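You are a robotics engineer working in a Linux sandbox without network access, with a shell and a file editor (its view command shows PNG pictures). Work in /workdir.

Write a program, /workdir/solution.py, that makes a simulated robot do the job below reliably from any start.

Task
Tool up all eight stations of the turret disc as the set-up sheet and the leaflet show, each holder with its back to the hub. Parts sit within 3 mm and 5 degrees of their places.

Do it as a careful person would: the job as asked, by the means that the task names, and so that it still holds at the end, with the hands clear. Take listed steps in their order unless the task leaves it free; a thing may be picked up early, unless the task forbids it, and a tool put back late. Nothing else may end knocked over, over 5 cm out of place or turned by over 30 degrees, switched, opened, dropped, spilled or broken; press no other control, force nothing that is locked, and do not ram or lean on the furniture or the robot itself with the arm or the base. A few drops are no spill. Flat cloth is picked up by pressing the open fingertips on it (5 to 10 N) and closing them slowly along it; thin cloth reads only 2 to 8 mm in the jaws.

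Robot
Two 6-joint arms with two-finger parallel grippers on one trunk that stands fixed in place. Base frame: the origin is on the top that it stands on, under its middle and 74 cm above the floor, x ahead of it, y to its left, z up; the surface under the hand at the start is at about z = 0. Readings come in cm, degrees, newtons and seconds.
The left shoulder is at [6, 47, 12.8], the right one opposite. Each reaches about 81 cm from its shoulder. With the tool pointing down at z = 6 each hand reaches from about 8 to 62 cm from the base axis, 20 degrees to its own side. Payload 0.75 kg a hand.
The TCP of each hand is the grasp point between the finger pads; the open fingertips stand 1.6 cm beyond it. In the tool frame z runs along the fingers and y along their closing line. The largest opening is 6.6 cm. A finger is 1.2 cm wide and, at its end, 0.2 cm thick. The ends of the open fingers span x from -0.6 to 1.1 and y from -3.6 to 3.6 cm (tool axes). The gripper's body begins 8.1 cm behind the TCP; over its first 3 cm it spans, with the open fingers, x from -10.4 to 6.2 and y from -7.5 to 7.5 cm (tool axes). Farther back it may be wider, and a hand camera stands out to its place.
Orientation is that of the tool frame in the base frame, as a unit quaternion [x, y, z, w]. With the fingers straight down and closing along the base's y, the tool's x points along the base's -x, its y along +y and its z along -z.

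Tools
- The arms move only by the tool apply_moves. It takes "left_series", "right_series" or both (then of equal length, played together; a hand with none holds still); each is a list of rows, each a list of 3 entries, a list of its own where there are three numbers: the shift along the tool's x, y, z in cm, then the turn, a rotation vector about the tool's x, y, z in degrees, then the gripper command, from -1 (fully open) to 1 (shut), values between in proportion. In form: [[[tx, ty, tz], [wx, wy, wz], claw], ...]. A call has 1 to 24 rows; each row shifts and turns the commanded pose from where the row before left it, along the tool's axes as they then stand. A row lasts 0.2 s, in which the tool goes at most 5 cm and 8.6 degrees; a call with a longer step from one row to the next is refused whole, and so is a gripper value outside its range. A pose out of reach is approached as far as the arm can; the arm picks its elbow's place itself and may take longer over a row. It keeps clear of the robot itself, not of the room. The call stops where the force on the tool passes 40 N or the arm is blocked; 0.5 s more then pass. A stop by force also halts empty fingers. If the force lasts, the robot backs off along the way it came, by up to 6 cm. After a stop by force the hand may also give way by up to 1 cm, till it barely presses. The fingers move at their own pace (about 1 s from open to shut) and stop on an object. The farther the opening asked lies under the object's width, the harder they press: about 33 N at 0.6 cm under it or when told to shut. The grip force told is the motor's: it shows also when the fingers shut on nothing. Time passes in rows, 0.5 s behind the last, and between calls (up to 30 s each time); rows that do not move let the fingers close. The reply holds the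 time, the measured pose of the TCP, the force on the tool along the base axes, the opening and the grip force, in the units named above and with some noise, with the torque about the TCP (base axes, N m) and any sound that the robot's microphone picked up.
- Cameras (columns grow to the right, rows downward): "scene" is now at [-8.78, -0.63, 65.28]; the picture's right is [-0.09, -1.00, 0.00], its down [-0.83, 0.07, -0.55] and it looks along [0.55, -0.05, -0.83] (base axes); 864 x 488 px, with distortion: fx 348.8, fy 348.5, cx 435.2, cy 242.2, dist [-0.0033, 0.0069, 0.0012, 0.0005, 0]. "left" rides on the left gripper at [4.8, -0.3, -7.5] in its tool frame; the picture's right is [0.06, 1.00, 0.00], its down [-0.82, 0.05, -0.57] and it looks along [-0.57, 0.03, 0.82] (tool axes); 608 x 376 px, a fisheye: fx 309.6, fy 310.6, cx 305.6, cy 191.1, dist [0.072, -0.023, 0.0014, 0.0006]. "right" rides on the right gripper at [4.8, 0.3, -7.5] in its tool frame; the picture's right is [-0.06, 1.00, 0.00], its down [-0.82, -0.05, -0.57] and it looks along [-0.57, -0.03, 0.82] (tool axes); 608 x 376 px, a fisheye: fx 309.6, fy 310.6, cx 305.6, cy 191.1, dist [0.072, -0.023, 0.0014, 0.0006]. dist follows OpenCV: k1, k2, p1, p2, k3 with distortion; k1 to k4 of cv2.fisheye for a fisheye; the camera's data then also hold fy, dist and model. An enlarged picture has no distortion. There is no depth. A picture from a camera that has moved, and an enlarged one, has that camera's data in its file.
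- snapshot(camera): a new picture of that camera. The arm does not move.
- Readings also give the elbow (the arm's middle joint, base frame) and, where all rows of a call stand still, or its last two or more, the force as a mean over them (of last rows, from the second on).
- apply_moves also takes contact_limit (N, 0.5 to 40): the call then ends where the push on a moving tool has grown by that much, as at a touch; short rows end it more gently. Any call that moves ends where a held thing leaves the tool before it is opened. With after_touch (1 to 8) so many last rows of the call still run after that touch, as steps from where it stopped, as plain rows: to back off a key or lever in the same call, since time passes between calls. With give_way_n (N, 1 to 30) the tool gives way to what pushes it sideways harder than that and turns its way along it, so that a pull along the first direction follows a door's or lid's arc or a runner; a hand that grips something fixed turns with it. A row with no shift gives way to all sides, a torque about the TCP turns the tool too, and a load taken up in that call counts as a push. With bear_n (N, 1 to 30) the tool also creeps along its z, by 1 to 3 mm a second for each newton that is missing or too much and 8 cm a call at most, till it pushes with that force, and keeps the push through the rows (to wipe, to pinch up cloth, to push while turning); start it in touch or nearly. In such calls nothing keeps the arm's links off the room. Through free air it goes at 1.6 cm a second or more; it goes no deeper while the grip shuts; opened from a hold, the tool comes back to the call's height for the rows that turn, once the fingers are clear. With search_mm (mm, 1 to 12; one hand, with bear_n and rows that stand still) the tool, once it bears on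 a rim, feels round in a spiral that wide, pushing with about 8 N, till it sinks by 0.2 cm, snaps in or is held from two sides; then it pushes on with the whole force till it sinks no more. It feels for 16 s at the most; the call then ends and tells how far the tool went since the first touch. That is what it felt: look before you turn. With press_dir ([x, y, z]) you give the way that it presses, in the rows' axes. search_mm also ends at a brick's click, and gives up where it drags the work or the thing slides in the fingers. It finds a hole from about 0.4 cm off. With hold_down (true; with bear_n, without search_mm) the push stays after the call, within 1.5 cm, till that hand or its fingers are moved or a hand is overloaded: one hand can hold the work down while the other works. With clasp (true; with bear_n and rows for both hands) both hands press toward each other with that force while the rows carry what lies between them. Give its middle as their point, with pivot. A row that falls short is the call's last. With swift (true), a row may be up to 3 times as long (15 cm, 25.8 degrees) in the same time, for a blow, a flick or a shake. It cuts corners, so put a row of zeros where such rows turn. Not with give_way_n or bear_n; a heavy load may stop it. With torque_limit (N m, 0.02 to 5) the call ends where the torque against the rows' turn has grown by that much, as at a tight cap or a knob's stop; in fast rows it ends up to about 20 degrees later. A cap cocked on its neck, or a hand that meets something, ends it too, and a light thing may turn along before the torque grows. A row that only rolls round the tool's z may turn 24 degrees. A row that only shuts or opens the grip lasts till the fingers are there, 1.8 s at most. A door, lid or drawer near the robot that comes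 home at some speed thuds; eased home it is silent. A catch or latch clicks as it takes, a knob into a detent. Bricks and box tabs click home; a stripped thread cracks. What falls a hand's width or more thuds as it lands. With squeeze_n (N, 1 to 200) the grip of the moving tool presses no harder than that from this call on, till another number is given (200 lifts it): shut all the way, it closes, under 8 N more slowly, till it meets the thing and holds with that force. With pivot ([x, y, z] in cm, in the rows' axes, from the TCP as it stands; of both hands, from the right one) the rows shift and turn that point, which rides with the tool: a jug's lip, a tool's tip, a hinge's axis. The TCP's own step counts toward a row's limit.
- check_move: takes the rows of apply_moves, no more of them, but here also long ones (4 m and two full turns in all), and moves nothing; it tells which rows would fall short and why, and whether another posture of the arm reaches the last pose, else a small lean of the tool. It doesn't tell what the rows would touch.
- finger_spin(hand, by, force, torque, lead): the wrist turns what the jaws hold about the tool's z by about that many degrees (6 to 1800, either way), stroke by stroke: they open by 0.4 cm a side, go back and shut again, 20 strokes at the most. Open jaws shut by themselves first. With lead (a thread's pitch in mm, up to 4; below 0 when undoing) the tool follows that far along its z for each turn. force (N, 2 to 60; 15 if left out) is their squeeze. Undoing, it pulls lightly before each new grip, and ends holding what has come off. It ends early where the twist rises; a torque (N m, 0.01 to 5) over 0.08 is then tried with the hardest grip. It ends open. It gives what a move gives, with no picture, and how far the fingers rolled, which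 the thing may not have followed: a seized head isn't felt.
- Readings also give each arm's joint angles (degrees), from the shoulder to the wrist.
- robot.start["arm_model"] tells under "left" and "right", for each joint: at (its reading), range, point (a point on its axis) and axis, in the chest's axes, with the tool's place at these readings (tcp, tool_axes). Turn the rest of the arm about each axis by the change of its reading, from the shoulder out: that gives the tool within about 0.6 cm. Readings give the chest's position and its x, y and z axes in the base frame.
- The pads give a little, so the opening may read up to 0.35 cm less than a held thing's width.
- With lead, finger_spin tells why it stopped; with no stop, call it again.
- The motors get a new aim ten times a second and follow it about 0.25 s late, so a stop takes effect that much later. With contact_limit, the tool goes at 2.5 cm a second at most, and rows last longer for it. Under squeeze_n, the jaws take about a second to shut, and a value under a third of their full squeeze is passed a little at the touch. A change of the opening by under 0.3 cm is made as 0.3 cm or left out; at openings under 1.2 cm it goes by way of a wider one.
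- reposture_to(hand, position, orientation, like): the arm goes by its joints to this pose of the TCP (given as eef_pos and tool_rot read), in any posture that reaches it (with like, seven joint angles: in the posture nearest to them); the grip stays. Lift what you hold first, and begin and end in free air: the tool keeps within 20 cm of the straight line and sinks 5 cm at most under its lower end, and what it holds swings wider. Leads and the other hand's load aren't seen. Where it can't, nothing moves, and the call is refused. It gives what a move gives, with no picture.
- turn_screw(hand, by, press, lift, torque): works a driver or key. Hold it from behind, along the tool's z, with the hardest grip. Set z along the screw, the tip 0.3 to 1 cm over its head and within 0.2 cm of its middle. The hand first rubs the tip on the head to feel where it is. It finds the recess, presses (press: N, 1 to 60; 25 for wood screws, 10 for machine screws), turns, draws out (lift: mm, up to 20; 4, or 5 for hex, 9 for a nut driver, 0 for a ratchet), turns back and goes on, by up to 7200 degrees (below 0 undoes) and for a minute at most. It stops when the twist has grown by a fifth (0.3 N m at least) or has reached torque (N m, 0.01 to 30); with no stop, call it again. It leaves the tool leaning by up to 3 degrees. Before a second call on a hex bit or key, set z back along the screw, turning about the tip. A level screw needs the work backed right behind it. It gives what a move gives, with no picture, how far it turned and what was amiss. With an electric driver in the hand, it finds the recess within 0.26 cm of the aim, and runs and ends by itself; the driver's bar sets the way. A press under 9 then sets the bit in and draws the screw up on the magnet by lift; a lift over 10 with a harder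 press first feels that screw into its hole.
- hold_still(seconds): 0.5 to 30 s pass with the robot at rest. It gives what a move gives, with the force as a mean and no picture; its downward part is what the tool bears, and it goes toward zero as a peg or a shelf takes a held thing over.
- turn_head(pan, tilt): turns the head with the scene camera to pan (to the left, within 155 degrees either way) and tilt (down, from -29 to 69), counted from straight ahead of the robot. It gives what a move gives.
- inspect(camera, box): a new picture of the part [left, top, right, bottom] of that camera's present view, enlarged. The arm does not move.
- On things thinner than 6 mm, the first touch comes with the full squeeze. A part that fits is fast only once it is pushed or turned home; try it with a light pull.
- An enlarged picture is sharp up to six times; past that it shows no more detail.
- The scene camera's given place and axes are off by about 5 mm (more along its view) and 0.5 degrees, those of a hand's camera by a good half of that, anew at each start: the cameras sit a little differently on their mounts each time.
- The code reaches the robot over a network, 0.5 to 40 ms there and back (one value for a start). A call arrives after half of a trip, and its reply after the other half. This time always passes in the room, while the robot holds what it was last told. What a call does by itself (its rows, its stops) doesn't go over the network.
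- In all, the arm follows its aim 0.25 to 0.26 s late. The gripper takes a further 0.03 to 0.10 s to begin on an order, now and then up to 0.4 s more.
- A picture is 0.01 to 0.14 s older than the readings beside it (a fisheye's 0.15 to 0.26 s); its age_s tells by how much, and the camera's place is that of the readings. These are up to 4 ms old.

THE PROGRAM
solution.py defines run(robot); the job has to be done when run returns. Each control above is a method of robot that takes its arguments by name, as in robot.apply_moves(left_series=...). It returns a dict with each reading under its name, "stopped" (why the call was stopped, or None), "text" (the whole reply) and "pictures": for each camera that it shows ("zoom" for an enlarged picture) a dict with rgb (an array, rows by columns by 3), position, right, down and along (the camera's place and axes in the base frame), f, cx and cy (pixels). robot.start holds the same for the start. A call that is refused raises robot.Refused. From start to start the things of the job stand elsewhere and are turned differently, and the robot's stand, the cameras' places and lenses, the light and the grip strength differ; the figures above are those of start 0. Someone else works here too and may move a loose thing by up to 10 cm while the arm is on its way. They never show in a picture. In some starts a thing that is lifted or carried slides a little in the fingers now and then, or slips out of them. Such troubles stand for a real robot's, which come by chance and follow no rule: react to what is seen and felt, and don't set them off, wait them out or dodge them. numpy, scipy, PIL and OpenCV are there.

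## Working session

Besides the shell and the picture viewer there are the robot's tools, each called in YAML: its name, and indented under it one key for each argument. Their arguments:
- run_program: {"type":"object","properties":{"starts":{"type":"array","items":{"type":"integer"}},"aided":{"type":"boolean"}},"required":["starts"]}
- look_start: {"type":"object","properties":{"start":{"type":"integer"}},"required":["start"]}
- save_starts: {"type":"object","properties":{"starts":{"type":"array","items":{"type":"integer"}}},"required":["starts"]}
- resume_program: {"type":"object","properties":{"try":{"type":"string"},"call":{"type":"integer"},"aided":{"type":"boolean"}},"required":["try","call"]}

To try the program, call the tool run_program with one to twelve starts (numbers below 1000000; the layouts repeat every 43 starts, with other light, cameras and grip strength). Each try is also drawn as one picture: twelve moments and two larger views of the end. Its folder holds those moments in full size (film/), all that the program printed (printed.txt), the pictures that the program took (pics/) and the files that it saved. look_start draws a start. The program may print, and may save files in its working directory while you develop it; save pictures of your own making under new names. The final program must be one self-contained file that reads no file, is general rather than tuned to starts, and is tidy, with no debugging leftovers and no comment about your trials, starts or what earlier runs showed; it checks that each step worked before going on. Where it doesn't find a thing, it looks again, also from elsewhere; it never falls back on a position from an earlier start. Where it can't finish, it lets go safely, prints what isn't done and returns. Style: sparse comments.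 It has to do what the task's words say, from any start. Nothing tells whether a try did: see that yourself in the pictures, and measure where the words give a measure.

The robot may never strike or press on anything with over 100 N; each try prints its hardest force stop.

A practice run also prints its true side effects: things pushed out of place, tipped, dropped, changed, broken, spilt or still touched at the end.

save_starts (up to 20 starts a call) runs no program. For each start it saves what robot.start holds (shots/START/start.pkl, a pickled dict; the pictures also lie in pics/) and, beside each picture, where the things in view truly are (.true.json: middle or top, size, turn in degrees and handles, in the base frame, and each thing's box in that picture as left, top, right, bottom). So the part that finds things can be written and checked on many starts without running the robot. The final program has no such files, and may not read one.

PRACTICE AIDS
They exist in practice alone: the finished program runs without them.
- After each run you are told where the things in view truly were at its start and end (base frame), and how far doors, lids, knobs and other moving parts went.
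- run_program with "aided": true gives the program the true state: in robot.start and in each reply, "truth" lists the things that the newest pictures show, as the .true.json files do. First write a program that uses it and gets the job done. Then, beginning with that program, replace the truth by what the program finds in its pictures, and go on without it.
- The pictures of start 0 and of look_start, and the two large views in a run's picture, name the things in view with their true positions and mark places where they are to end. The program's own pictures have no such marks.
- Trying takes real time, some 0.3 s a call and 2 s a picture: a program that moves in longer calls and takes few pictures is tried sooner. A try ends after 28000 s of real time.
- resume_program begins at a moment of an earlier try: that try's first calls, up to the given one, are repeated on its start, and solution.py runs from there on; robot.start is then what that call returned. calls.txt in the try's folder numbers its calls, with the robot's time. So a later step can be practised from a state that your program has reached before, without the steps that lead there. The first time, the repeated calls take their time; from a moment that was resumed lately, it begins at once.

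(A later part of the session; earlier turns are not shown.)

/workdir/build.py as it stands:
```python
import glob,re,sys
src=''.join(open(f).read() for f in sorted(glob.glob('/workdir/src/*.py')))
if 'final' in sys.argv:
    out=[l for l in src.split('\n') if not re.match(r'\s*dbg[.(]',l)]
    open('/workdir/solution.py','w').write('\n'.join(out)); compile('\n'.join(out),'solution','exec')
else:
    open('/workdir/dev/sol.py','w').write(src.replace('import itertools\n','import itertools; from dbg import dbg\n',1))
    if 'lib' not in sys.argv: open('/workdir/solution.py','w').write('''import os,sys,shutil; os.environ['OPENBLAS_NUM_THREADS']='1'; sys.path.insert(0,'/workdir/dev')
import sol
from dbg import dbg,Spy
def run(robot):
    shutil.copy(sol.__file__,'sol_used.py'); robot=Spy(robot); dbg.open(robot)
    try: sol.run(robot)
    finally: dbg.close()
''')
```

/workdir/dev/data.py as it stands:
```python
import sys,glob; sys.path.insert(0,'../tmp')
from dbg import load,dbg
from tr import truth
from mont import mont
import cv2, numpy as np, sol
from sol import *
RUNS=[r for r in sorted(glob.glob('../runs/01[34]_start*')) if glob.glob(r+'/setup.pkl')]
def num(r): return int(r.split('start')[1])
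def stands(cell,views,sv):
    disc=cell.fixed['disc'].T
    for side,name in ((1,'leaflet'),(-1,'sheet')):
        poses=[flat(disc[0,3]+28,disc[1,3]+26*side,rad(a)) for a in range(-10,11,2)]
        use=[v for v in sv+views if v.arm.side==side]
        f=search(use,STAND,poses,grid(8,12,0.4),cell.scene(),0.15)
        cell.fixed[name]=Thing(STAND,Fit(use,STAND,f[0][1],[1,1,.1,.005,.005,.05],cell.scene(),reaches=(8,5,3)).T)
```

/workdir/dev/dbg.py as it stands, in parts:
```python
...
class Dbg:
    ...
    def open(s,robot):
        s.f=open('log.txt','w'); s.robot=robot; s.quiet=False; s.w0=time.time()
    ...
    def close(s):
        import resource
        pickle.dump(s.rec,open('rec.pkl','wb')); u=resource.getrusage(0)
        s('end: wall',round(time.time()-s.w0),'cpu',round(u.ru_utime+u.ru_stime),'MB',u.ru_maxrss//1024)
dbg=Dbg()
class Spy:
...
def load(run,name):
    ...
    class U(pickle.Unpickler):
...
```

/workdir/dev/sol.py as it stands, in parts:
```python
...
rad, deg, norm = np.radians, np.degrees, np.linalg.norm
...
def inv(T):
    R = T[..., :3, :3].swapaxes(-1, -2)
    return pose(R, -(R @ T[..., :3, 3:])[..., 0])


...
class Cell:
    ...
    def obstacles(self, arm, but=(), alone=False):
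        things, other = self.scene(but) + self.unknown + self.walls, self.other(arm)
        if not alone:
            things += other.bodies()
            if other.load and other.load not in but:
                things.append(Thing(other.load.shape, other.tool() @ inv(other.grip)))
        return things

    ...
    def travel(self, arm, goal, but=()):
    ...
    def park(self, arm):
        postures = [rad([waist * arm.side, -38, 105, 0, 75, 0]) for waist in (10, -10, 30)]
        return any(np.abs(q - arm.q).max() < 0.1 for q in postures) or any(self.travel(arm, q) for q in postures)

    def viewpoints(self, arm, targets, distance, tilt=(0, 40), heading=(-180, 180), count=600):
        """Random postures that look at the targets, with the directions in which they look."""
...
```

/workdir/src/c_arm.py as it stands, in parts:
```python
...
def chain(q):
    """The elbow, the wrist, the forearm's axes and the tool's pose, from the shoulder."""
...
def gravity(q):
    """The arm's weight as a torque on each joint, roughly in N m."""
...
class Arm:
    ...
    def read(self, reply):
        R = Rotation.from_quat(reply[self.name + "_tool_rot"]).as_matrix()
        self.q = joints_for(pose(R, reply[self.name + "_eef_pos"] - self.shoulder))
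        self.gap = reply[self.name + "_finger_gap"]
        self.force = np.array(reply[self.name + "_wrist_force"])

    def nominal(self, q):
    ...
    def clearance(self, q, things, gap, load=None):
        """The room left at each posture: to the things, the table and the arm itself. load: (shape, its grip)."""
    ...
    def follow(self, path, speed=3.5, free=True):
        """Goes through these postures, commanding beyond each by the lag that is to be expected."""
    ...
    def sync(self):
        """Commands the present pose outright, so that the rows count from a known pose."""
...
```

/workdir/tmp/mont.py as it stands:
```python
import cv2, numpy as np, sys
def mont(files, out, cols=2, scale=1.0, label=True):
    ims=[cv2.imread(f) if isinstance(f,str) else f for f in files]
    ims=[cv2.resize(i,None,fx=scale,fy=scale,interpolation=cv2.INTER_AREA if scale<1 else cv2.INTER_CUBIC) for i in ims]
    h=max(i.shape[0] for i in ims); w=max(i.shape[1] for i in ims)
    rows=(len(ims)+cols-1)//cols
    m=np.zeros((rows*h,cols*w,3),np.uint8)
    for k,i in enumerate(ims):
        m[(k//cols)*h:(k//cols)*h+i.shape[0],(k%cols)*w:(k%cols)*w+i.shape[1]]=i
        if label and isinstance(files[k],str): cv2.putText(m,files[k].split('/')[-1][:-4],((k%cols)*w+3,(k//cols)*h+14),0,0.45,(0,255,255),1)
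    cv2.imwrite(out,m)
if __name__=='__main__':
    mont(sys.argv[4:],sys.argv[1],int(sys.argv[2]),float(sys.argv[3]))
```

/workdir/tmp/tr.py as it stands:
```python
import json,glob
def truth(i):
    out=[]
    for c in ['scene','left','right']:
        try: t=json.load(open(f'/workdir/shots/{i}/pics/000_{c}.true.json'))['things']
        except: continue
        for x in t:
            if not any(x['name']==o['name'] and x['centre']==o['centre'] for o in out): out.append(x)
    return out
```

```bash
cd /workdir/runs; grep -v 'sight\|cal rms\|survey\|match' 019_start0/log.txt | cut -c1-210 | head -120
```

```text
[  35 c23 p5]   triangle [0.92 0.65 0.7  0.82 0.63 0.82 0.71 0.65]
[  74 c59 p17]   stand 0.47 334 50 [62.05 24.18] [([61.4, 25.2, 13.3], -93.0), ([57.6, -27.5, 13.3], -96.0)]
[ 157 c117 p34]   stand 0.35 339 57 [ 57.8  -28.04] [([57.6, -27.5, 13.3], -96.0)]
[ 162 c119 p34] found black drill 25 at [ 32.2 -45.3   5.6], leaning 1, turned 0
[ 162 c119 p34] found reamer 17 at [ 32.2 -39.3   6.2], leaning 1, turned -0
[ 162 c119 p34] found gold drill 9 at [ 25.2 -39.2   4.3], leaning 0, turned -0
[ 162 c119 p34] found black holder 52 at [30.4 17.8  3.7], leaning 1, turned -90
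[ 162 c119 p34] found black holder 48 at [45.8 26.3  1.3], leaning 43, turned -84
[ 162 c119 p34] found silver holder 42 at [37.5 28.7  4. ], leaning 0, turned -91
[ 162 c119 p34] found silver holder 41 at [ 8.7 33.2  3.7], leaning 0, turned -88
[ 162 c119 p34] found black holder 42 at [ 8.  22.3  1.7], leaning 90, turned -159
[ 162 c119 p34] found silver holder 28 at [30.5 28.9  3.9], leaning 1, turned -91
[ 162 c119 p34] found brass sleeve 28 at [ 13.8 -27.    1.8], leaning 0, turned 4
[ 162 c119 p34] found brass sleeve 27 at [  4.4 -19.7   1.8], leaning 0, turned 5
[ 162 c119 p34] found red stopper 21 at [ 28.4 -56.7   2.3], leaning 179, turned 1
[ 162 c119 p34] found red stopper 19 at [ 39.6 -35.5   2.3], leaning 0, turned 0
[ 162 c119 p34]   costs [1, 4, 6] [[2.1, 3.1, 2.1], [5.4, 1.8, 7.9], [6.5, 6.5, 6.7]]
[ 162 c119 p34] PLAN black holder 4 at [45.8 26.3  1.3], leaning 43, turned -84 cost 1.8 left w3.6 lean2 c0.1
[ 197 c123 p35]   see loose 0.72 171 28.5 d[ 0.09 -0.15 -0.02][-0.8  0.2 -0.9] true black [45.4, 26.8, 1.3] y-84.0 t42
[ 200 c126 p35]    settled 2 [-0.04 -0.07  0.02] [ 0.08  0.22 -0.04]
[ 202 c127 p35]    settled 0 [-0.04 -0.05  0.02] [-0.2   0.17 -0.05]
[ 203 c128 p35]   grip 3.56 3.56 [-0.05 -0.04 -0.02] [ 0.19 -0.19  0.04] d[-0.05 -0.06 -0.06][-0.1  0.1  0. ] [ 2.2 -0.5  5.2]
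[ 205 c130 p36]   see held 0.7 107 d[-0.2   0.1   0.17][-0.6  3.3  0.2]
[ 205 c130 p36] PLAN black holder 4 at [45.6 26.3  4.8], leaning 46, turned -86 cost 1.8 left
[ 210 c133 p37]   see held 0.71 107 d[ 0.08  0.04 -0.05][-0.6  1.7 -0.2]
[ 210 c133 p37]   see place 0.68 76 d[-0.05 -0.12 -0.06][ 0.2  0.3 -0. ]
[ 216 c138 p37]    settled 4 [-0.15  0.05 -0.54] [0.33 0.41 0.02]
[ 216 c139 p38]   see held 0.77 107 d[-0.01  0.    0.  ][-0.1  0.1 -0.4]
[ 216 c139 p38]   see place 0.7 73 d[-0.03 -0.11 -0.11][0.2 0.3 0.1]
[ 221 c144 p38]    settled 4 [-0.03 -0.06  0.1 ] [-0.09 -0.04 -0.05]
[ 222 c145 p38]   push 2.06 [0.07 0.   2.32] [-0.23 -0.58  0.12] [ 2.2 -4.   1.3]
[ 223 c146 p38]   push 1.17 [ 0.15 -0.03  1.65] [-0.08 -0.76  0.07] [-0.1  0.4  4.4]
[ 225 c147 p38]   push 0.29 [0.27 0.02 1.26] [ 0.16 -1.17 -0.25] [-0.6  1.6  2.9]
[ 227 c149 p39]   see held 0.67 114 d[-0.11 -0.01  0.39][ 0.8 -6.8 -0.3]
[ 227 c149 p39]   see place 0.68 72 d[-0.04 -0.11 -0.12][0.1 0.3 0.1]
[ 235 c154 p39]    settled 4 [-0.2   0.21 -1.87] [ 1.53  1.   -0.11]
[ 235 c155 p40]   see held 0.61 125 d[-0.07  0.02  0.36][-0.  -5.6  0.1]
[ 235 c155 p40]   see place 0.69 77 d[-0.03 -0.11 -0.11][0.2 0.3 0.1]
[ 241 c160 p40]    settled 4 [ 0.03  0.15 -0.26] [ 0.44  0.04 -0.01]
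[ 242 c161 p40]   push 2.06 [0.11 0.08 2.14] [ 0.05 -0.63 -0.13] [  4.7 -10.5  -1.2]
[ 243 c162 p40]   push 1.17 [0.15 0.05 1.59] [-0.04 -0.77  0.03] [-1.4  8.1 -4.5]
[ 244 c163 p40]   push 0.29 [0.16 0.03 0.71] [-0.1  -0.81 -0.01] [ 2.2 -4.1 -0.8]
[ 246 c164 p40]   push -0.6 [0.18 0.03 0.13] [-0.02 -0.82 -0.18] [1.5 0.2 3.8]
[ 249 c168 p41]   see place 0.7 87 d[-0.05 -0.09 -0.08][0.2 0.3 0. ]
[ 249 c168 p41]   seat 0.81 143 [ 0.01 -0.01 -0.07] [-0.05 -0.16 -0.75] true black [40.0, -13.1, 7.0] y-46.0 t0
[ 249 c168 p41]   costs [1, 6] [[2.1, 2.1], [6.5, 6.7]]
[ 249 c168 p41] PLAN black holder 6 at [30.4 17.8  3.7], leaning 1, turned -90 cost 2.1 left w3.6 lean31 c0.9
[ 255 c172 p42]   see loose 0.7 197 35.0 d[-0.   -0.1  -0.06][ 0.2  0.3 -0.3] true black [30.0, 18.0, 3.6] y-90.0 t0
[ 260 c177 p42]    settled 4 [ 0.02 -0.02  0.14] [-0.14 -0.15 -0.11]
[ 264 c180 p42]    settled 1 [-0.03 -0.05 -0.03] [-0.07  0.06 -0.14]
[ 265 c181 p42]   grip 3.56 3.56 [-0.06 -0.03  0.  ] [-0.02 -0.07  0.15] d[-0.06  0.06 -0.1 ][0.3 0.3 0. ] [-1.   1.4  2.7]
[ 267 c183 p43]   see held 0.55 145 d[ 0.49  0.07 -0.09][ 0.  15.8 -1. ]
[ 267 c183 p43] PLAN black holder 6 at [30.4 18.2  7.8], leaning 17, turned -90 cost 0.8 left
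[ 274 c187 p44]   see held 0.54 145 d[-0.    0.04 -0.06][-0.1 -1.6  0.2]
[ 274 c187 p44]   see place 0.82 120 d[ 0.02 -0.15  0.01][ 0.1 -0.  -0.2]
[ 279 c192 p44]    settled 4 [-0.14 -0.01 -0.27] [0.09 0.44 0.09]
[ 279 c193 p45]   see held 0.59 145 d[ 0.15  0.06 -0.04][-0.2  0.7 -0. ]
[ 279 c193 p45]   see place 0.82 119 d[-0.02 -0.1  -0.03][ 0.2  0.  -0.2]
[ 280 c194 p45]    settled 1 [-0.01  0.03 -0.03] [ 0.12 -0.07 -0.17]
[ 281 c195 p45]   push 2.06 [-0.03 -0.11  3.19] [-0.97  0.45  0.15] [ 11.2 -12.2   5.3]
[ 283 c197 p46]   see held 0.6 138 d[-1.42  0.01 -0.27][ -0.  -29.7   0.4]
[ 283 c197 p46]   see place 0.82 120 d[ 0.01 -0.11 -0.01][ 0.2 -0.  -0.3]
[ 289 c202 p46]    settled 4 [0.04 0.07 0.11] [-0.11 -0.3  -0.15]
[ 289 c203 p47]   see held 0.76 108 d[ 0.54 -0.    0.24][ 0.2 13.5 -0.1]
[ 289 c203 p47]   see place 0.81 171 d[-0.04 -0.05 -0.02][ 0.1  0.2 -0.3]
[ 294 c208 p47]    settled 4 [-0.16 -0.05 -0.07] [-0.05  0.48 -0.06]
[ 295 c209 p47]   push 2.06 [-0.14  0.06  2.44] [0.15 0.26 0.05] [ 8.9 -8.8 -3.8]
[ 297 c210 p47]   push 1.17 [-0.15  0.05  1.21] [ 0.18 -0.12  0.21] [-0.1  0.2  0.1]
[ 298 c211 p47]   push 0.29 [-0.16  0.07  0.26] [0.4  0.02 0.03] [ 0.5 -0.8 -0.1]
[ 299 c212 p47]   push -0.6 [-0.15  0.06 -0.08] [0.22 0.18 0.15] [ 11.8 -10.8  -1. ]
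[ 303 c216 p48]   see place 0.77 180 d[-0.01 -0.09  0.02][ 0.   0.1 -0.3]
[ 303 c216 p48]   seat 0.77 186 [-0.   -0.03 -0.1 ] [ 0.27 -0.    0.33] true black [40.1, 3.0, 7.0] y45.0 t0
[ 303 c216 p48]   costs [1] [[6.6]]
[ 303 c216 p48] PLAN black holder 1 at [ 8.  22.3  1.7], leaning 90, turned -159 cost 6.6 left w1.6 lean24 c2.8 > right w3.6 lean66 c0.2
[ 309 c220 p49]   see loose 0.61 231 34.0 d[ 0.02 -0.15 -0.13][ 2.4  0.9 -0.4] true black [7.6, 22.1, 1.8] y-159.0 t90
[ 315 c226 p49]    settled 4 [ 0.13 -0.18  0.08] [-0.07 -0.03  0.1 ]
[ 319 c229 p49]    settled 1 [ 0.03 -0.17  0.05] [-0.09  0.    0.15]
[ 320 c230 p49]   grip 1.6 1.55 [-0.15 -0.05 -0.08] [ 0.07 -0.12 -0.1 ] d[ 0.02 -0.18  0.05][-0.2  0.1 -0.1] [-0.9 -1.   5.4]
[ 322 c232 p50]   see held 0.63 186 d[-0.48  0.11  0.26][  0.8 -21.8   0.5]
[ 322 c232 p50] PLAN black holder 1 at [ 8.1 21.6  5.8], leaning 108, turned -152 cost 3.9 left > right w3.6 lean61 c0.3
[ 330 c236 p50]    settled 1 [ 0.03 -0.03 -0.19] [ 0.18  0.09 -0.23]
[ 330 c237 p51]   see held 0.67 186 d[-0.01  0.02  0.01][ 0.7 -0.2  0.1]
[ 338 c242 p52]   see loose 0.69 204 25.0 d[0.07 0.31 0.15][ 2.3 -1.5  0.5] true black [20.0, 5.9, 14.9] y-26.0 t63
[ 341 c245 p52]    settled 2 [ 0.09 -0.    0.02] [ 0.3  -0.13  0.14]
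[ 345 c248 p52]    settled 1 [0.07 0.02 0.1 ] [-0.14  0.29 -0.08]
[ 346 c249 p52]   grip 3.56 3.56 [-0.05 -0.11 -0.05] [-0.09  0.    0.32] d[0.06 0.11 0.19][ 0.3 -0.  -0.1] [1.6 1.2 0.1]
[ 355 c255 p53]   see held 0.69 168 d[-0.01  0.11 -0.19][-0.5 -0.  -0.2]
[ 355 c255 p53] PLAN black holder 1 at [20.2  5.9 15.1], leaning 63, turned -25 cost 1.0 right
[ 362 c259 p54]   see held 0.71 167 d[ 0.01 -0.02 -0.  ][ 0.4 -0.1 -0.3]
[ 362 c259 p54]   see place 0.72 138 d[-0.03  0.03  0.04][ 0. -0. -0.]
[ 367 c264 p54]    settled 4 [-0.04 -0.11 -0.39] [-0.43  0.12  0.07]
[ 367 c265 p55]   see held 0.74 167 d[ 0.03  0.   -0.03][-0.2  0.2  0.3]
[ 367 c265 p55]   see place 0.74 147 d[0.   0.02 0.06][ 0. -0. -0.]
[ 368 c266 p55]    settled 1 [ 0.03 -0.02 -0.04] [ 0.   -0.09 -0.1 ]
[ 370 c267 p55]   push 2.06 [-0.06 -0.    2.28] [-0.24  0.09  0.09] [ 1.4  1.9 -0.7]
[ 371 c268 p55]   push 1.17 [-0.05 -0.03  1.32] [-0.11 -0.01  0.05] [ 1.1  0.2 -0.1]
[ 372 c269 p55]   push 0.29 [-0.05 -0.02  0.43] [-0.11  0.    0.02] [1.  1.2 0. ]
[ 374 c270 p55]   push -0.6 [-0.05 -0.03 -0.16] [-0.1   0.01 -0.01] [0.5 1.1 9.5]
[ 378 c274 p56]   see place 0.76 169 d[-0.01  0.03  0.06][ 0.1 -0.1 -0. ]
[ 378 c274 p56]   seat 0.73 194 [-0.04 -0.01 -0.16] [ 0.18  0.01 -0.05] true black [20.6, -5.0, 7.0] y180.0 t0
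[ 378 c274 p56]   costs [2, 5, 8] [[4.2, 3.3, 1.0], [100.0, 100.0, 100.0], [4.1, 3.3, 1.1]]
[ 378 c274 p56] PLAN silver holder 8 at [37.5 28.7  4. ], leaning 0, turned -91 cost 1.0 left w3.6 lean0 c0.8
[ 388 c280 p57]   see loose 0.65 181 31.7 d[ 0.01 -0.02 -0.03][0.1 0.2 0.3] true silve [37.0, 29.1, 3.9] y-90.0 t0
[ 391 c283 p57]    settled 2 [ 0.14 -0.04 -0.01] [-0.08 -0.11  0.01]
[ 393 c284 p57]    settled 0 [0.03 0.02 0.05] [ 0.07 -0.36 -0.07]
[ 394 c285 p57]   grip 3.58 3.6 [-0.02 -0.03 -0.05] [ 0.36 -0.08  0.07] d[ 0.01  0.02 -0.13][ 0.2 -0.  -0.1] [ 1.2 -0.6  5. ]
[ 396 c287 p58]   see held 0.65 146 d[ 0.15  0.12 -0.23][0.7 0.3 0.3]
[ 396 c287 p58] PLAN silver holder 8 at [37.6 28.7  8.4], leaning 0, turned -91 cost 0.8 left
[ 402 c290 p59]   see held 0.65 146 d[0.01 0.02 0.  ][-0.2  0.2  0. ]
[ 402 c290 p59]   see place 0.7 147 d[-0.01 -0.02  0.  ][ 0.2  0.1 -0.2]
[ 407 c295 p59]    settled 4 [ 0.04  0.03 -0.13] [0.11 0.1  0.06]
[ 407 c296 p60]   see held 0.66 146 d[0.   0.01 0.  ][-0.1  0.1 -0.2]
[ 407 c296 p60]   see place 0.72 146 d[ 0.   -0.05  0.03][ 0.1  0.1 -0.1]
[ 412 c301 p60]    settled 4 [-0.07 -0.05 -0.09] [0.07 0.21 0.11]
[ 413 c302 p60]   push 2.06 [-0.1  -0.    1.91] [-0.03  0.28 -0.07] [ 0.4 -0.5  0.1]
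[ 414 c303 p60]   push 1.17 [-0.05 -0.03  1.15] [-0.04  0.28  0.02] [ 0.4 -0.7 -0.1]
[ 415 c304 p60]   push 0.29 [-0.05 -0.02  0.21] [0.04 0.09 0.02] [ 1.2  0.6 -0.4]
[ 416 c305 p60]   push -0.6 [-0.15  0.03 -0.01] [0.19 0.3  0.05] [ 0.6 -3.6 13.3]
[ 420 c309 p61]   see place 0.7 191 d[-0.02 -0.02  0.02][ 0.1  0.1 -0.1]
[ 420 c309 p61]   seat 0.62 181 [-0.02  0.01 -0.03] [-0.07 -0.33  0.51] true silve [25.1, 1.9, 7.3] y135.0 t0
```

```bash
cd /workdir/runs; for r in 019_start0 019_start5 019_start30; do echo == $r; grep 'PLAN\|TROUBLE\|STOP\|end:\|check_move\|no way' $r/log.txt | cut -c1-190 | tail -22; done
```

```text
== 019_start0
[ 539 c416 p79] PLAN silver holder 5 at [23.8 19.8  4. ], leaning 0, turned 0 cost 3.3 left w4.5 lean30 c1.3
[ 549 c426 p81] PLAN silver holder 5 at [23.8 19.1  8.5], leaning 13, turned -0 cost 7.4 left PARK
[ 592 c465 p88] PLAN silver holder 5 at [23.8 19.8  4. ], leaning 0, turned 0 cost 3.3 left w4.5 lean30 c1.3
[ 604 c476 p90] PLAN silver holder 5 at [23.8 19.2  8.5], leaning 13, turned -0 cost 7.4 left PARK
[ 648 c516 p97] PLAN silver holder 5 at [23.8 19.8  4. ], leaning 0, turned 0 cost 3.3 left w4.5 lean30 c1.3
[ 660 c528 p99] PLAN silver holder 5 at [23.8 19.8  8.2], leaning 1, turned 0 cost 1.4 left
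[ 738 c612 p111] TROUBLE the silver holder does not go into its hole
[ 740 c615 p112] PLAN silver holder 5 at [42.  -5.2 11.9], leaning 0, turned -1 cost 1.5 left
[ 812 c694 p124] TROUBLE the silver holder does not go into its hole
[ 814 c697 p125] PLAN silver holder 5 at [42.1 -5.2 11.9], leaning 0, turned -1 cost 1.5 left
[ 885 c775 p137] TROUBLE the silver holder does not go into its hole
[ 887 c778 p138] PLAN silver holder 5 at [42.  -5.3 12. ], leaning 0, turned -1 cost 1.6 left
[ 949 c848 p150] TROUBLE the silver holder does not go into its hole
[ 952 c851 p151] PLAN silver holder 5 at [41.9 -5.3 11.7], leaning 0, turned -1 cost 1.9 left
[1019 c927 p163] TROUBLE the silver holder does not go into its hole
[1022 c930 p164] PLAN silver holder 5 at [42.  -5.2 11.8], leaning 0, turned -0 cost 1.9 left
[1095 c1012 p176] TROUBLE the silver holder does not go into its hole
[1098 c1015 p177] PLAN silver holder 5 at [42.1 -5.2 11.7], leaning 0, turned -1 cost 1.9 left
[1173 c1098 p189] TROUBLE the silver holder does not go into its hole
[1175 c1101 p190] PLAN silver holder 5 at [42.  -5.3 11.6], leaning 0, turned -1 cost 1.7 left
[1252 c1186 p202] TROUBLE the silver holder does not go into its hole
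[1261 c1192 p203] end: wall 1715 cpu 123 MB 323
== 019_start5
[ 154 c117 p34] PLAN black holder 1 at [35.2 22.5  3.6], leaning 3, turned -90 cost 1.4 left w3.6 lean3 c0.7
[ 189 c121 p35] TROUBLE the black holder is not where it was
[ 204 c139 p40] TROUBLE the left arm finds no place to look from
[ 222 c160 p46] TROUBLE the left arm finds no place to look from
[ 238 c181 p52] TROUBLE the left arm finds no place to look from
[ 258 c211 p61] PLAN black holder 1 at [35.3 22.4  3.6], leaning 1, turned -90 cost 1.4 left w3.6 lean1 c0.7
[ 274 c215 p62] TROUBLE the black holder is not where it was
[ 297 c239 p69] TROUBLE the left arm finds no place to look from
[ 313 c263 p76] TROUBLE the left arm finds no place to look from
[ 331 c290 p84] TROUBLE the left arm finds no place to look from
[ 337 c294 p84] end: wall 435 cpu 66 MB 296
== 019_start30
[ 456 c359 p73] PLAN silver holder 8 at [24.6 11.7 11.4], leaning 0, turned -45 cost 8.3 left > right w1.6 lean82 c0.2
[ 470 c367 p74] PLAN silver holder 8 at [16.1 -2.4 13.5], leaning 77, turned 151 cost 0.1 left
[ 475 c370 p75] PLAN silver holder 8 at [25.8 10.9 12.6], leaning 30, turned 136 cost 8.2 left > right w4.5 lean75 c0.2
[ 481 c373 p76] PLAN silver holder 8 at [15.8 -2.4 13.6], leaning 77, turned 151 cost 0.1 left
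[ 486 c376 p77] PLAN silver holder 8 at [25.8 11.1 12.5], leaning 30, turned 136 cost 8.3 left > right w1.6 lean82 c0.2
[ 492 c379 p78] PLAN silver holder 8 at [15.9 -2.4 13.5], leaning 77, turned 150 cost 0.1 left
[ 498 c382 p79] PLAN silver holder 8 at [25.8 11.  12.4], leaning 30, turned 136 cost 8.3 left > right w1.6 lean83 c0.2
[ 504 c385 p80] PLAN silver holder 8 at [15.8 -2.5 13.4], leaning 77, turned 150 cost 0.1 left
[ 509 c388 p81] TROUBLE the left arm can't go on in a straight line
[ 512 c391 p82] PLAN silver holder 8 at [24.9 12.  12. ], leaning 0, turned -44 cost 0.1 left
[ 520 c395 p83] TROUBLE the left arm can't go on in a straight line
[ 523 c398 p84] PLAN silver holder 5 at [24.8 11.7 11.7], leaning 1, turned -45 cost 0.1 left
[ 586 c465 p96] TROUBLE the silver holder does not go into its hole
[ 588 c468 p97] PLAN silver holder 5 at [41.7  4.9 11.6], leaning 0, turned 0 cost 0.8 left
[ 656 c542 p109] TROUBLE the silver holder does not go into its hole
[ 658 c545 p110] PLAN silver holder 5 at [41.6  4.9 11.8], leaning 0, turned 0 cost 0.6 left
[ 721 c614 p122] TROUBLE the silver holder does not go into its hole
[ 723 c617 p123] PLAN silver holder 5 at [41.7  4.9 11.7], leaning 0, turned -0 cost 0.6 left
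[ 783 c682 p135] TROUBLE the silver holder does not go into its hole
[ 785 c685 p136] PLAN silver holder 5 at [41.6  4.9 11.8], leaning 0, turned 0 cost 0.7 left
[ 852 c758 p148] TROUBLE the silver holder does not go into its hole
[ 862 c764 p149] end: wall 1141 cpu 83 MB 361
```

```bash
cd /workdir/runs; awk '/c528 p99/,/c560/' 019_start0/log.txt | cut -c1-170 | head -32; echo; grep -A3 'PLAN' 019_start5/log.txt | head -5 | cut -c1-200; ls 019_start5/ov; cd ../tmp; python3 mont.py m.png 3 1.0 ../runs/019_start5/ov/035_loose.png ../runs/019_start0/ov/042_loose.png ../runs/019_start0/ov/043_held.png  ../runs/019_start0/ov/100_place.png ../runs/019_start0/ov/101_place.png ../runs/019_start0/ov/039_place.png
```

```text
[ 660 c528 p99]   see held 0.8 100 d[ 0.31  0.11 -0.05][ 0.1  0.9 -0.1]
[ 660 c528 p99] PLAN silver holder 5 at [23.8 19.8  8.2], leaning 1, turned 0 cost 1.4 left
[ 664 c531 p100]   see held 0.68 128 d[-0.44  0.01 -0.5 ][ -0.2 -11.1   0. ]
[ 664 c531 p100]   see place 0.76 63 d[-0.09 -0.08 -0.02][ 0.  -0.1 -0.1]
[ 669 c535 p100]    settled 4 [0.05 0.01 0.02] [ 0.14 -0.26 -0.02]
[ 669 c536 p101]   see held 0.72 102 d[0.23 0.01 0.28][-0.1  6.  -0.3]
[ 669 c536 p101]   see place 0.72 87 d[-0.1  -0.12 -0.01][ 0.1  0.1 -0. ]
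[ 674 c541 p101]    settled 4 [-0.02 -0.07 -0.14] [ 0.08 -0.04  0.  ]
[ 675 c542 p101]   push 2.06 [ 0.01 -0.22  2.91] [-0.83 -0.13 -0.1 ] [1.2 0.1 6.1]
[ 676 c544 p102]   see held 0.68 128 d[-0.26 -0.02 -0.25][-0.1 -5.9  0.6]
[ 676 c544 p102]   see place 0.71 74 d[-0.08 -0.11  0.06][-0.   0.  -0.2]
[ 681 c549 p102]    settled 4 [ 0.05 -0.02 -0.15] [ 0.   -0.11 -0.14]
[ 681 c550 p103]   see held 0.67 128 d[ 0.03 -0.   -0.03][ 0.1  0.1 -0.1]
[ 681 c550 p103]   see place 0.7 87 d[-0.11 -0.07 -0.04][ 0.2  0.  -0.1]
[ 686 c555 p103]    settled 4 [0.12 0.   0.03] [-0.05 -0.09  0.3 ]
[ 688 c556 p103]   push 2.06 [ 0.36 -0.24  3.02] [-1.22  0.04  0.65] [ 3.5 -2.9  8.8]
[ 689 c558 p104]   see held 0.65 128 d[ 0.  0. -0.][-0. -0.  0.]
[ 689 c558 p104]   see place 0.72 84 d[-0.08 -0.07 -0.04][ 0.2 -0.  -0.1]
[ 694 c563 p104]    settled 4 [ 0.09 -0.11  0.3 ] [-0.49 -0.52  0.06]
[ 694 c564 p105]   see held 0.72 100 d[0.23 0.02 0.29][-0.   6.1 -0.4]
[ 694 c564 p105]   see place 0.71 84 d[-0.1  -0.07 -0.04][ 0.2  0.  -0.1]
[ 699 c569 p105]    settled 4 [ 0.1   0.04 -0.08] [0.11 0.08 0.06]
[ 700 c570 p105]   push 2.06 [ 0.1  -0.2   2.93] [-0.91 -0.16  0.55] [-1.7  3.9  5.9]
[ 702 c572 p106]   see held 0.71 127 d[-0.22 -0.01 -0.23][-0.1 -5.9  0.3]
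[ 702 c572 p106]   see place 0.73 74 d[-0.07 -0.08 -0.03][ 0.   0.  -0.1]
[ 707 c577 p106]    settled 4 [ 0.01 -0.05 -0.06] [0.03 0.13 0.16]
[ 707 c578 p107]   see held 0.7 127 d[ 0.01 -0.01 -0.01][0.1 0.  0. ]
[ 707 c578 p107]   see place 0.72 85 d[-0.07 -0.08 -0.02][ 0.2  0.  -0.1]
[ 711 c583 p107]    settled 4 [-0.07  0.06 -0.1 ] [ 0.17  0.08 -0.03]
[ 713 c584 p107]   push 2.06 [ 0.18 -0.3   2.99] [-0.97 -0.29  0.33] [1.2 0.9 6.8]
[ 714 c586 p108]   see held 0.69 128 d[-0.01 -0.02  0.01][0.2 0.  0.2]
[ 714 c586 p108]   see place 0.71 80 d[-0.1  -0.09 -0.03][ 0.1 -0.  -0.1]

[ 154 c117 p34] PLAN black holder 1 at [35.2 22.5  3.6], leaning 3, turned -90 cost 1.4 left w3.6 lean3 c0.7
[ 189 c121 p35]   see loose 0.7 160 0.0 d[ 0.09 -0.19 -0.22][-1.6 -0.2 -0.3] true black [35.0, 23.0, 3.6] y-90.0 t0
[ 189 c121 p35] TROUBLE the black holder is not where it was
[ 197 c127 p36]   survey left 255 [24 66]
--
035_loose.png
062_loose.png
```

View /workdir/tmp/m.png

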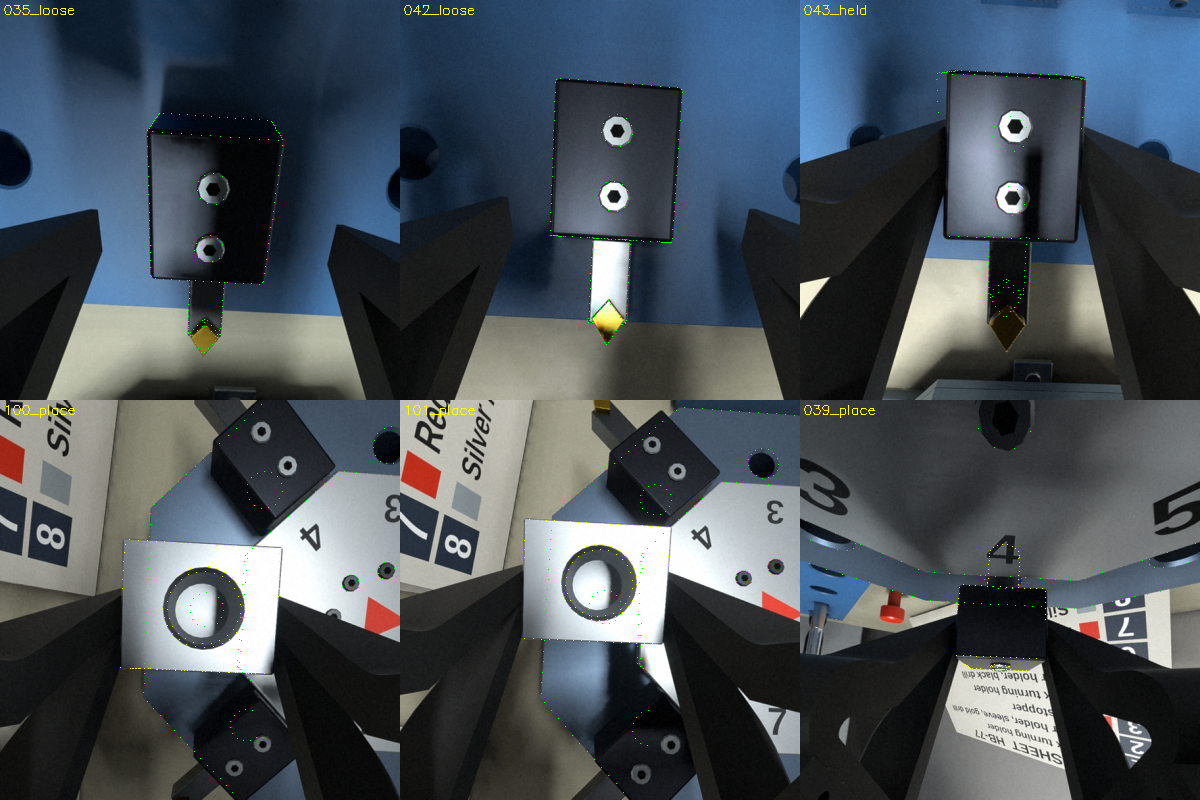

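```bash
cd /workdir/dev; cat > t_fol.py <<'EOF'
from data import *
import pickle
rec=pickle.load(open(f'../runs/{sys.argv[1]}/rec.pkl','rb')); a,b=int(sys.argv[2]),int(sys.argv[3]); idx=0
for r in rec:
    if r[0]=='view': idx=r[2]
    if r[0]=='follow' and a<=idx<=b:
        _,name,start,goal,cmd,way,q,force,free=r
        p=lambda q:chain(q)[3][:3,3]
        print(idx,name[0],int(free),'want',deg(goal-start),'lag',deg(cmd-goal),'err',deg(q-goal),'xyz',p(q)-p(goal),'F',force.round())
EOF
python3 t_fol.py 019_start0 35 40 | sed 's/  */ /g' | cut -c1-220
```

```text
35 l 1 want [ 0.26 1.7 0.69 -1.32 -2.03 1.71] lag [ 0.07 -0.02 -0.02 -0.31 -0.29 -0.08] err [-0.12 0.06 0.43 0.11 -0.28 -0.32] xyz [-0.16 0.01 -0.25] F [-1. 0. 4.]
35 l 1 want [ 0.12 -0.06 -0.43 -0.11 0.28 0.32] lag [ 0.13 -1.44 -1.07 -0.38 0.3 0.03] err [-0.1 0.12 -0.24 -0.02 0.34 -0.07] xyz [-0.04 -0.07 0.02] F [-0. 0. -5.]
35 l 0 want [-0.08 2.23 2.3 -0.1 -4.75 0.16] lag [-0.13 -0.08 -0.1 -0.37 -0.25 0.07] err [ 0.04 0. -0.04 -0.29 0.11 0.21] xyz [-0.04 -0.05 0.02] F [ 1. -0. 3.]
35 l 0 want [ 0. -3.47 -3.99 0.2 7.43 -0.47] lag [-0.13 -1.52 -0.97 0.06 0.17 -0.13] err [-0.1 0.73 0.25 0.11 0.03 0.02] xyz [-0.2 0.06 -0.68] F [ 1. -1. -9.]
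36 l 1 want [-39.01 17.57 -27.37 28.24 -33.89 -94.43] lag [-0.13 -0.14 -0.1 0.1 -0.32 -0.13] err [-0.21 0.73 0.5 -0.08 0.26 -0.08] xyz [-0.29 0.11 -1.29] F [-0. -1. -0.]
37 l 1 want [ 0.23 -0.62 1.64 2.07 -3.79 -1.97] lag [ 0.26 -2.02 -0.28 0.15 -0.46 -0.08] err [ 0.09 0.52 0.33 -0.18 -0.25 -0.05] xyz [ 0.01 0.09 -0.82] F [ 7. -17. -4.]
37 l 1 want [-0.09 -0.52 -0.33 0.18 0.25 0.05] lag [-0.06 -2.23 -1.32 0.22 0.08 0.12] err [0.02 0.45 0.12 0.08 0.35 0.06] xyz [ 0.03 0.16 -0.67] F [ 4. -8. -8.]
37 l 1 want [-0.02 -0.45 -0.12 -0.08 -0.35 -0.06] lag [-0.07 -2.39 -1.39 -0.26 -0.43 -0.07] err [ 0.05 0.38 0.04 -0.46 -0.1 0.21] xyz [-0.03 -0. -0.5 ] F [ 2. -8. -6.]
37 l 1 want [-0.05 -0.38 -0.04 0.46 0.1 -0.21] lag [-0.09 -2.51 -1.41 0.24 0. -0.13] err [-0.04 0.37 -0.06 0.42 0.09 -0.57] xyz [ 0.04 0.01 -0.37] F [ 3. -4. -9.]
37 l 1 want [ 0.04 -0.37 0.06 -0.42 -0.09 0.57] lag [-0.07 -2.61 -0.47 -0.23 -0.42 0.1 ] err [-0.05 0.31 0.23 -0.19 -0.05 -0.07] xyz [-0.11 0.03 -0.54] F [ 6. -12. -8.]
38 l 1 want [ 0.08 -0.15 0.3 0.67 -0.63 -0.25] lag [ 0.21 -2.7 -0.54 0.22 -0.4 -0.05] err [ 0.06 0.01 0.27 -0.39 0.11 0.4 ] xyz [-0.04 0.14 -0.28] F [ 6. -15. -6.]
38 l 1 want [-0.06 -0.01 -0.27 0.39 -0.11 -0.4 ] lag [-0.07 -2.71 -1.47 0.29 -0.43 -0.12] err [ 0.01 0.08 0.1 0.19 0.04 -0.27] xyz [ 0.02 0.06 -0.16] F [ 4. -6. -8.]
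38 l 1 want [-0.01 -0.08 -0.1 -0.19 -0.04 0.27] lag [-0.08 -2.73 -1.5 -0.15 -0.44 0.13] err [-0.03 -0.02 0.21 0.38 -0.21 -0.59] xyz [-0.02 0.01 -0.06] F [ 4. -9. -6.]
38 l 1 want [ 0.03 0.02 -0.21 -0.38 0.21 0.59] lag [-0.07 -2.73 -1.56 -0.23 -0.01 0.2 ] err [-0.07 0.05 -0. -0.17 0.04 -0.08] xyz [-0.1 -0.03 -0.08] F [ 1. -1. -9.]
38 l 1 want [ 0.07 -0.05 0. 0.17 -0.04 0.08] lag [ 0.22 -2.74 -1.56 0.22 -0.4 0.23] err [-0.05 -0.02 -0.11 -0.04 0.04 0.05] xyz [-0.04 -0.05 0.1 ] F [ 0. 0. -10.]
38 l 0 want [ 0.04 0.69 1.18 1.49 -1.56 -1.71] lag [ 0.23 -0.73 -0.64 0.24 -0.41 0.01] err [-0. -0.32 0.39 0.74 -0.54 -0.9 ] xyz [ 0.03 -0.01 0.25] F [ 2. -4. 1.]
38 l 0 want [-0. 0.88 0.36 0.46 -0.59 -0.46] lag [ 0.23 -0.73 -0.64 0.24 -0.41 0.01] err [-0.05 -0.32 0.05 0.89 -0.31 -0.85] xyz [ 0.05 -0.09 0.48] F [-0. 0. 4.]
38 l 0 want [ 0.05 0.92 0.62 0.38 -0.78 -0.58] lag [ 0.23 -0.73 -0.64 0.24 -0.41 0.01] err [ 0.02 -0.65 -0.12 0.76 -0.28 -0.18] xyz [ 0.13 -0.13 0.97] F [-1. 2. 3.]
38 l 0 want [ 0. -1.77 -3.55 -5.99 5.62 6.19] lag [ 0.23 -2.73 -1.53 -0.16 -0.04 0.21] err [ 0.07 2.01 0.68 -0.27 -0.57 -0.09] xyz [-0.11 0.12 -2.76] F [ 10. -18. -26.]
39 l 1 want [ 0.11 1.19 -8.65 -6.98 11.03 7.33] lag [ 0.23 -0.74 -1.53 -0.16 -0.04 0.21] err [ 0.16 1.24 1.09 -0.34 -1.36 -0.08] xyz [-0.04 0.03 -2. ] F [ 2. -0. -20.]
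39 l 1 want [-0.16 -1.24 -1.09 0.34 1.36 0.08] lag [-0.1 -2.84 -1.6 0.33 0.03 0.25] err [ 0.07 1.27 0.68 -0.17 -0.52 -0.17] xyz [-0.06 0.11 -1.89] F [ 8. -12. -25.]
39 l 1 want [-0.07 -1.27 -0.68 0.17 0.52 0.17] lag [-0.13 -2.9 -1.7 0.4 0.15 0.31] err [ 0.04 1.3 0.56 -0.16 -0.35 -0.04] xyz [-0.07 0.11 -1.87] F [ 7. -10. -25.]
39 l 1 want [-0.04 -1.3 -0.56 0.16 0.35 0.04] lag [-0.14 -2.97 -1.8 0.45 0.25 0.32] err [ 0.04 1.44 0.13 -0.52 0.16 0.38] xyz [-0.1 0.1 -1.84] F [ 6. -10. -26.]
39 l 1 want [-0.04 -1.44 -0.13 0.52 -0.16 -0.38] lag [-0.16 -3.04 -1.86 0.52 -0.22 0.05] err [ 0.03 1.45 0.11 -0.51 0.18 0.36] xyz [-0.11 0.09 -1.84] F [ 4. -10. -20.]
40 l 1 want [ 0.45 2.31 -9.33 -4.62 9.99 4.52] lag [ 0.1 -1.14 -1.9 0.17 0.14 0.21] err [-0.03 -0.73 0.51 -0.01 -0.39 0.12] xyz [-0.06 0.01 0.56] F [-8. 16. -7.]
40 l 1 want [ 0.03 0.73 -0.51 0.01 0.39 -0.12] lag [ 0.12 -0.92 -2. 0.17 0.25 -0.08] err [-0. -0.2 -0.15 -0.13 0.19 -0. ] xyz [-0.02 -0. 0.3 ] F [-8. 16. -7.]
40 l 1 want [ 0. 0.2 0.15 0.13 -0.19 0. ] lag [ 0.12 -0.8 -1.05 0.62 -0.25 -0.08] err [-0.01 -0.02 0.22 0.38 -0.27 -0.07] xyz [ 0.08 0.02 -0.05] F [-2. 5. -3.]
40 l 1 want [ 0.01 0.02 -0.22 -0.38 0.27 0.07] lag [ 0.12 -0.8 -1.99 0.16 0.25 0.17] err [ 0.03 0.17 -0.62 -0.15 0.49 0.21] xyz [ 0.04 -0.02 0.14] F [-5. 12. -7.]
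40 l 1 want [-0.03 -0.17 0.62 0.15 -0.49 -0.21] lag [ 0.11 -3. -1.07 0.59 -0.23 -0.1 ] err [0.04 0.13 0.12 0.1 0.15 0.09] xyz [ 0.04 0.11 -0.25] F [ 11. -24. -4.]
40 l 0 want [-0.04 0.04 1.77 0.3 -2.14 -0.74] lag [ 0.1 -0.87 -1.12 0.55 -0.28 -0.13] err [ 0.04 -0.42 0.9 0.36 -1.06 -0.16] xyz [0.08 0. 0.07] F [ 5. -10. -1.]
40 l 0 want [-0.05 0.63 0.41 -0.04 -0.41 -0.34] lag [-0.17 -0.88 -1.12 0.18 -0.28 -0.13] err [ 0.01 -0.5 0.47 0.4 -0.67 -0.29] xyz [ 0.09 -0.03 0.4 ] F [-1. 8. -4.]
40 l 0 want [-0.01 0.78 0.72 -0.07 -0.75 -0.21] lag [-0.17 -0.88 -1.12 0.18 -0.28 -0.13] err [ 0.02 -0.51 0.48 0.34 -0.74 -0.26] xyz [ 0.09 -0.05 0.41] F [ 2. -4. -1.]
40 l 0 want [-0.03 0.84 0.61 0. -0.63 -0.25] lag [-0.17 -0.88 -1.12 0.18 -0.28 -0.13] err [ 0.04 -0.61 0.08 0.17 -0.29 0.16] xyz [ 0.1 -0.06 0.72] F [2. 0. 4.]
40 l 0 want [0. 0. 0. 0. 0. 0.] lag [-0.04 -1.97 -1.54 0.37 -0.08 -0.02] err [-0.08 -0.05 0.27 0.48 -0.33 -0.13] xyz [ 0. -0.02 -0.03] F [ 7. -14. -2.]
40 l 0 want [-0.95 -8.27 8.3 0.74 0.24 -1.27] lag [-0.17 -2.93 -1.12 0.55 0.13 -0.13] err [-0.1 -1.17 0.09 0.75 -0.76 -0.39] xyz [ 0.08 -0.17 1.45] F [ 6. -13. -1.]
```

```bash
cd /workdir/dev; cat > t_k.py <<'EOF'
from data import *
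import pickle
def jac(q):
    T=chain(q)[3]; J=np.zeros((6,6))
    for j in range(6):
        d=q.copy(); d[j]+=1e-5; U=chain(d)[3]
        J[:3,j]=(U[:3,3]-T[:3,3])/1e-5/100; J[3:,j]=Rotation.from_matrix(U[:3,:3]@T[:3,:3].T).as_rotvec()/1e-5
    return J
for run in sys.argv[1:]:
  rec=pickle.load(open(f'../runs/{run}/rec.pkl','rb'))
  for side in ('left','right'):
    A=[];b=[]; drift=[]; last=None
    for r in rec:
        if r[0]=='follow' and r[1]==side:
            _,name,start,goal,cmd,way,q,force,free=r[:9]; last=r
            M=np.linalg.inv(jac(q).T)[:3]
            A.append(np.c_[M*deg(q-cmd),(M*gravity(q))[:,1:5]]); b.append(force)
        if r[0]=='view' and r[3]==side and last: drift.append(deg(r[4]-last[6])*last[5]); last=None
    if len(A)<25: continue
    A=np.vstack(A); b=np.concatenate(b); x=np.linalg.lstsq(A,b,rcond=None)[0]
    print(run,side,len(b)//3,'K Nm/deg',x[:6],'g',x[6:],'rms',np.std(A@x-b).round(2),'drift',np.mean(drift,0) if drift else '')
EOF
python3 t_k.py 019_start0 019_start30 019_start5; sed -n 1,3p ../runs/019_start0/calls.txt | cut -c1-200; python3 - <<'EOF'
import json
print(json.load(open('/workdir/runs/019_start0/pics/'+sorted(__import__('os').listdir('/workdir/runs/019_start0/pics'))[10].replace('.png','.json'))))
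EOF
```

```text
019_start0 left 811 K Nm/deg [ 0.1   1.59  0.85 -1.03 -1.08  0.31] g [ 0.07 -0.07  2.3  -0.65] rms 4.01 drift [-0.04 -0.01  0.06  0.06  0.05 -0.04]
019_start0 right 39 K Nm/deg [ 0.78  2.44  2.12  0.01 -1.57 -0.64] g [-0.3  -0.1   0.71  2.39] rms 2.29 drift [-0.03  0.05 -0.    0.12 -0.06 -0.12]
019_start30 left 453 K Nm/deg [ 0.6   1.73  1.81 -0.44 -1.2  -0.  ] g [-0.2  -0.06 -1.59  0.2 ] rms 2.85 drift [-0.   -0.07  0.25  0.06  0.04  0.12]
019_start30 right 40 K Nm/deg [ 0.26  1.4   1.09 -0.23 -1.64 -0.01] g [-0.31 -0.12  0.99  0.15] rms 3.08 drift [ 0.01  0.13  0.06 -0.02 -0.12  0.03]
019_start5 left 69 K Nm/deg [ 0.57  2.73  0.09 -0.87  0.53  0.05] g [-0.33 -0.07  0.65 -1.84] rms 2.63 drift [ 0.01 -0.25 -0.02 -0.02  0.34  0.29]
1 0.8 s reposture_to
2 2.1 s apply_moves
3 2.8 s reposture_to
{'position': [31.54, -0.09, 35.26], 'right': [0.0421, -0.9922, 0.1167], 'down': [-0.953, -0.0048, 0.3028], 'along': [-0.2999, -0.124, -0.9458], 'f': 402.7, 'cx': 307.2, 'cy': 493.4, 'age_s': 0.212}
```

```bash
cd /workdir; python3 - <<'EOF'
s=open('src/c_arm.py').read()
s=s.replace('''        self.force = np.array(reply[self.name + "_wrist_force"])
''','''        self.force = np.array(reply[self.name + "_wrist_force"] + reply[self.name + "_moment"])
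''')
s=s.replace('np.array(reply[self.name + "_wrist_force"] + reply[self.name + "_moment"])','np.r_[reply[self.name + "_wrist_force"], reply[self.name + "_moment"]]')
open('src/c_arm.py','w').write(s)
EOF
python3 build.py; cat > solution.py <<'EOF'
import os,sys; os.environ['OPENBLAS_NUM_THREADS']='1'; sys.path.insert(0,'/workdir/dev')
from sol import *
from dbg import dbg,Spy
def run(robot):
    robot=Spy(robot); dbg.open(robot); cell=Cell(robot); rng=np.random.default_rng(1)
    for arm in cell.arms: arm.sync()
    cell.park(cell.arms[1]); arm=cell.arms[0]
    for k in range(4):
        q,_,_=cell.viewpoints(arm,[30,15,9],(25,35),(10,45))
        for x in q[:30]:
            if arm.clearance(x[None],cell.obstacles(arm),arm.gap)[0]>3 and cell.travel(arm,x): break
        for i in range(7):
            arm.follow([arm.q+rng.normal(size=6)*0.012],1.0)
        q0=arm.q
        for w in (0.5,1,3):
            arm.read(robot.hold_still(seconds=w)); dbg('creep',w,deg(arm.q-q0),arm.way,arm.force)
    dbg.close()
EOF
```

```text
(no output)
```

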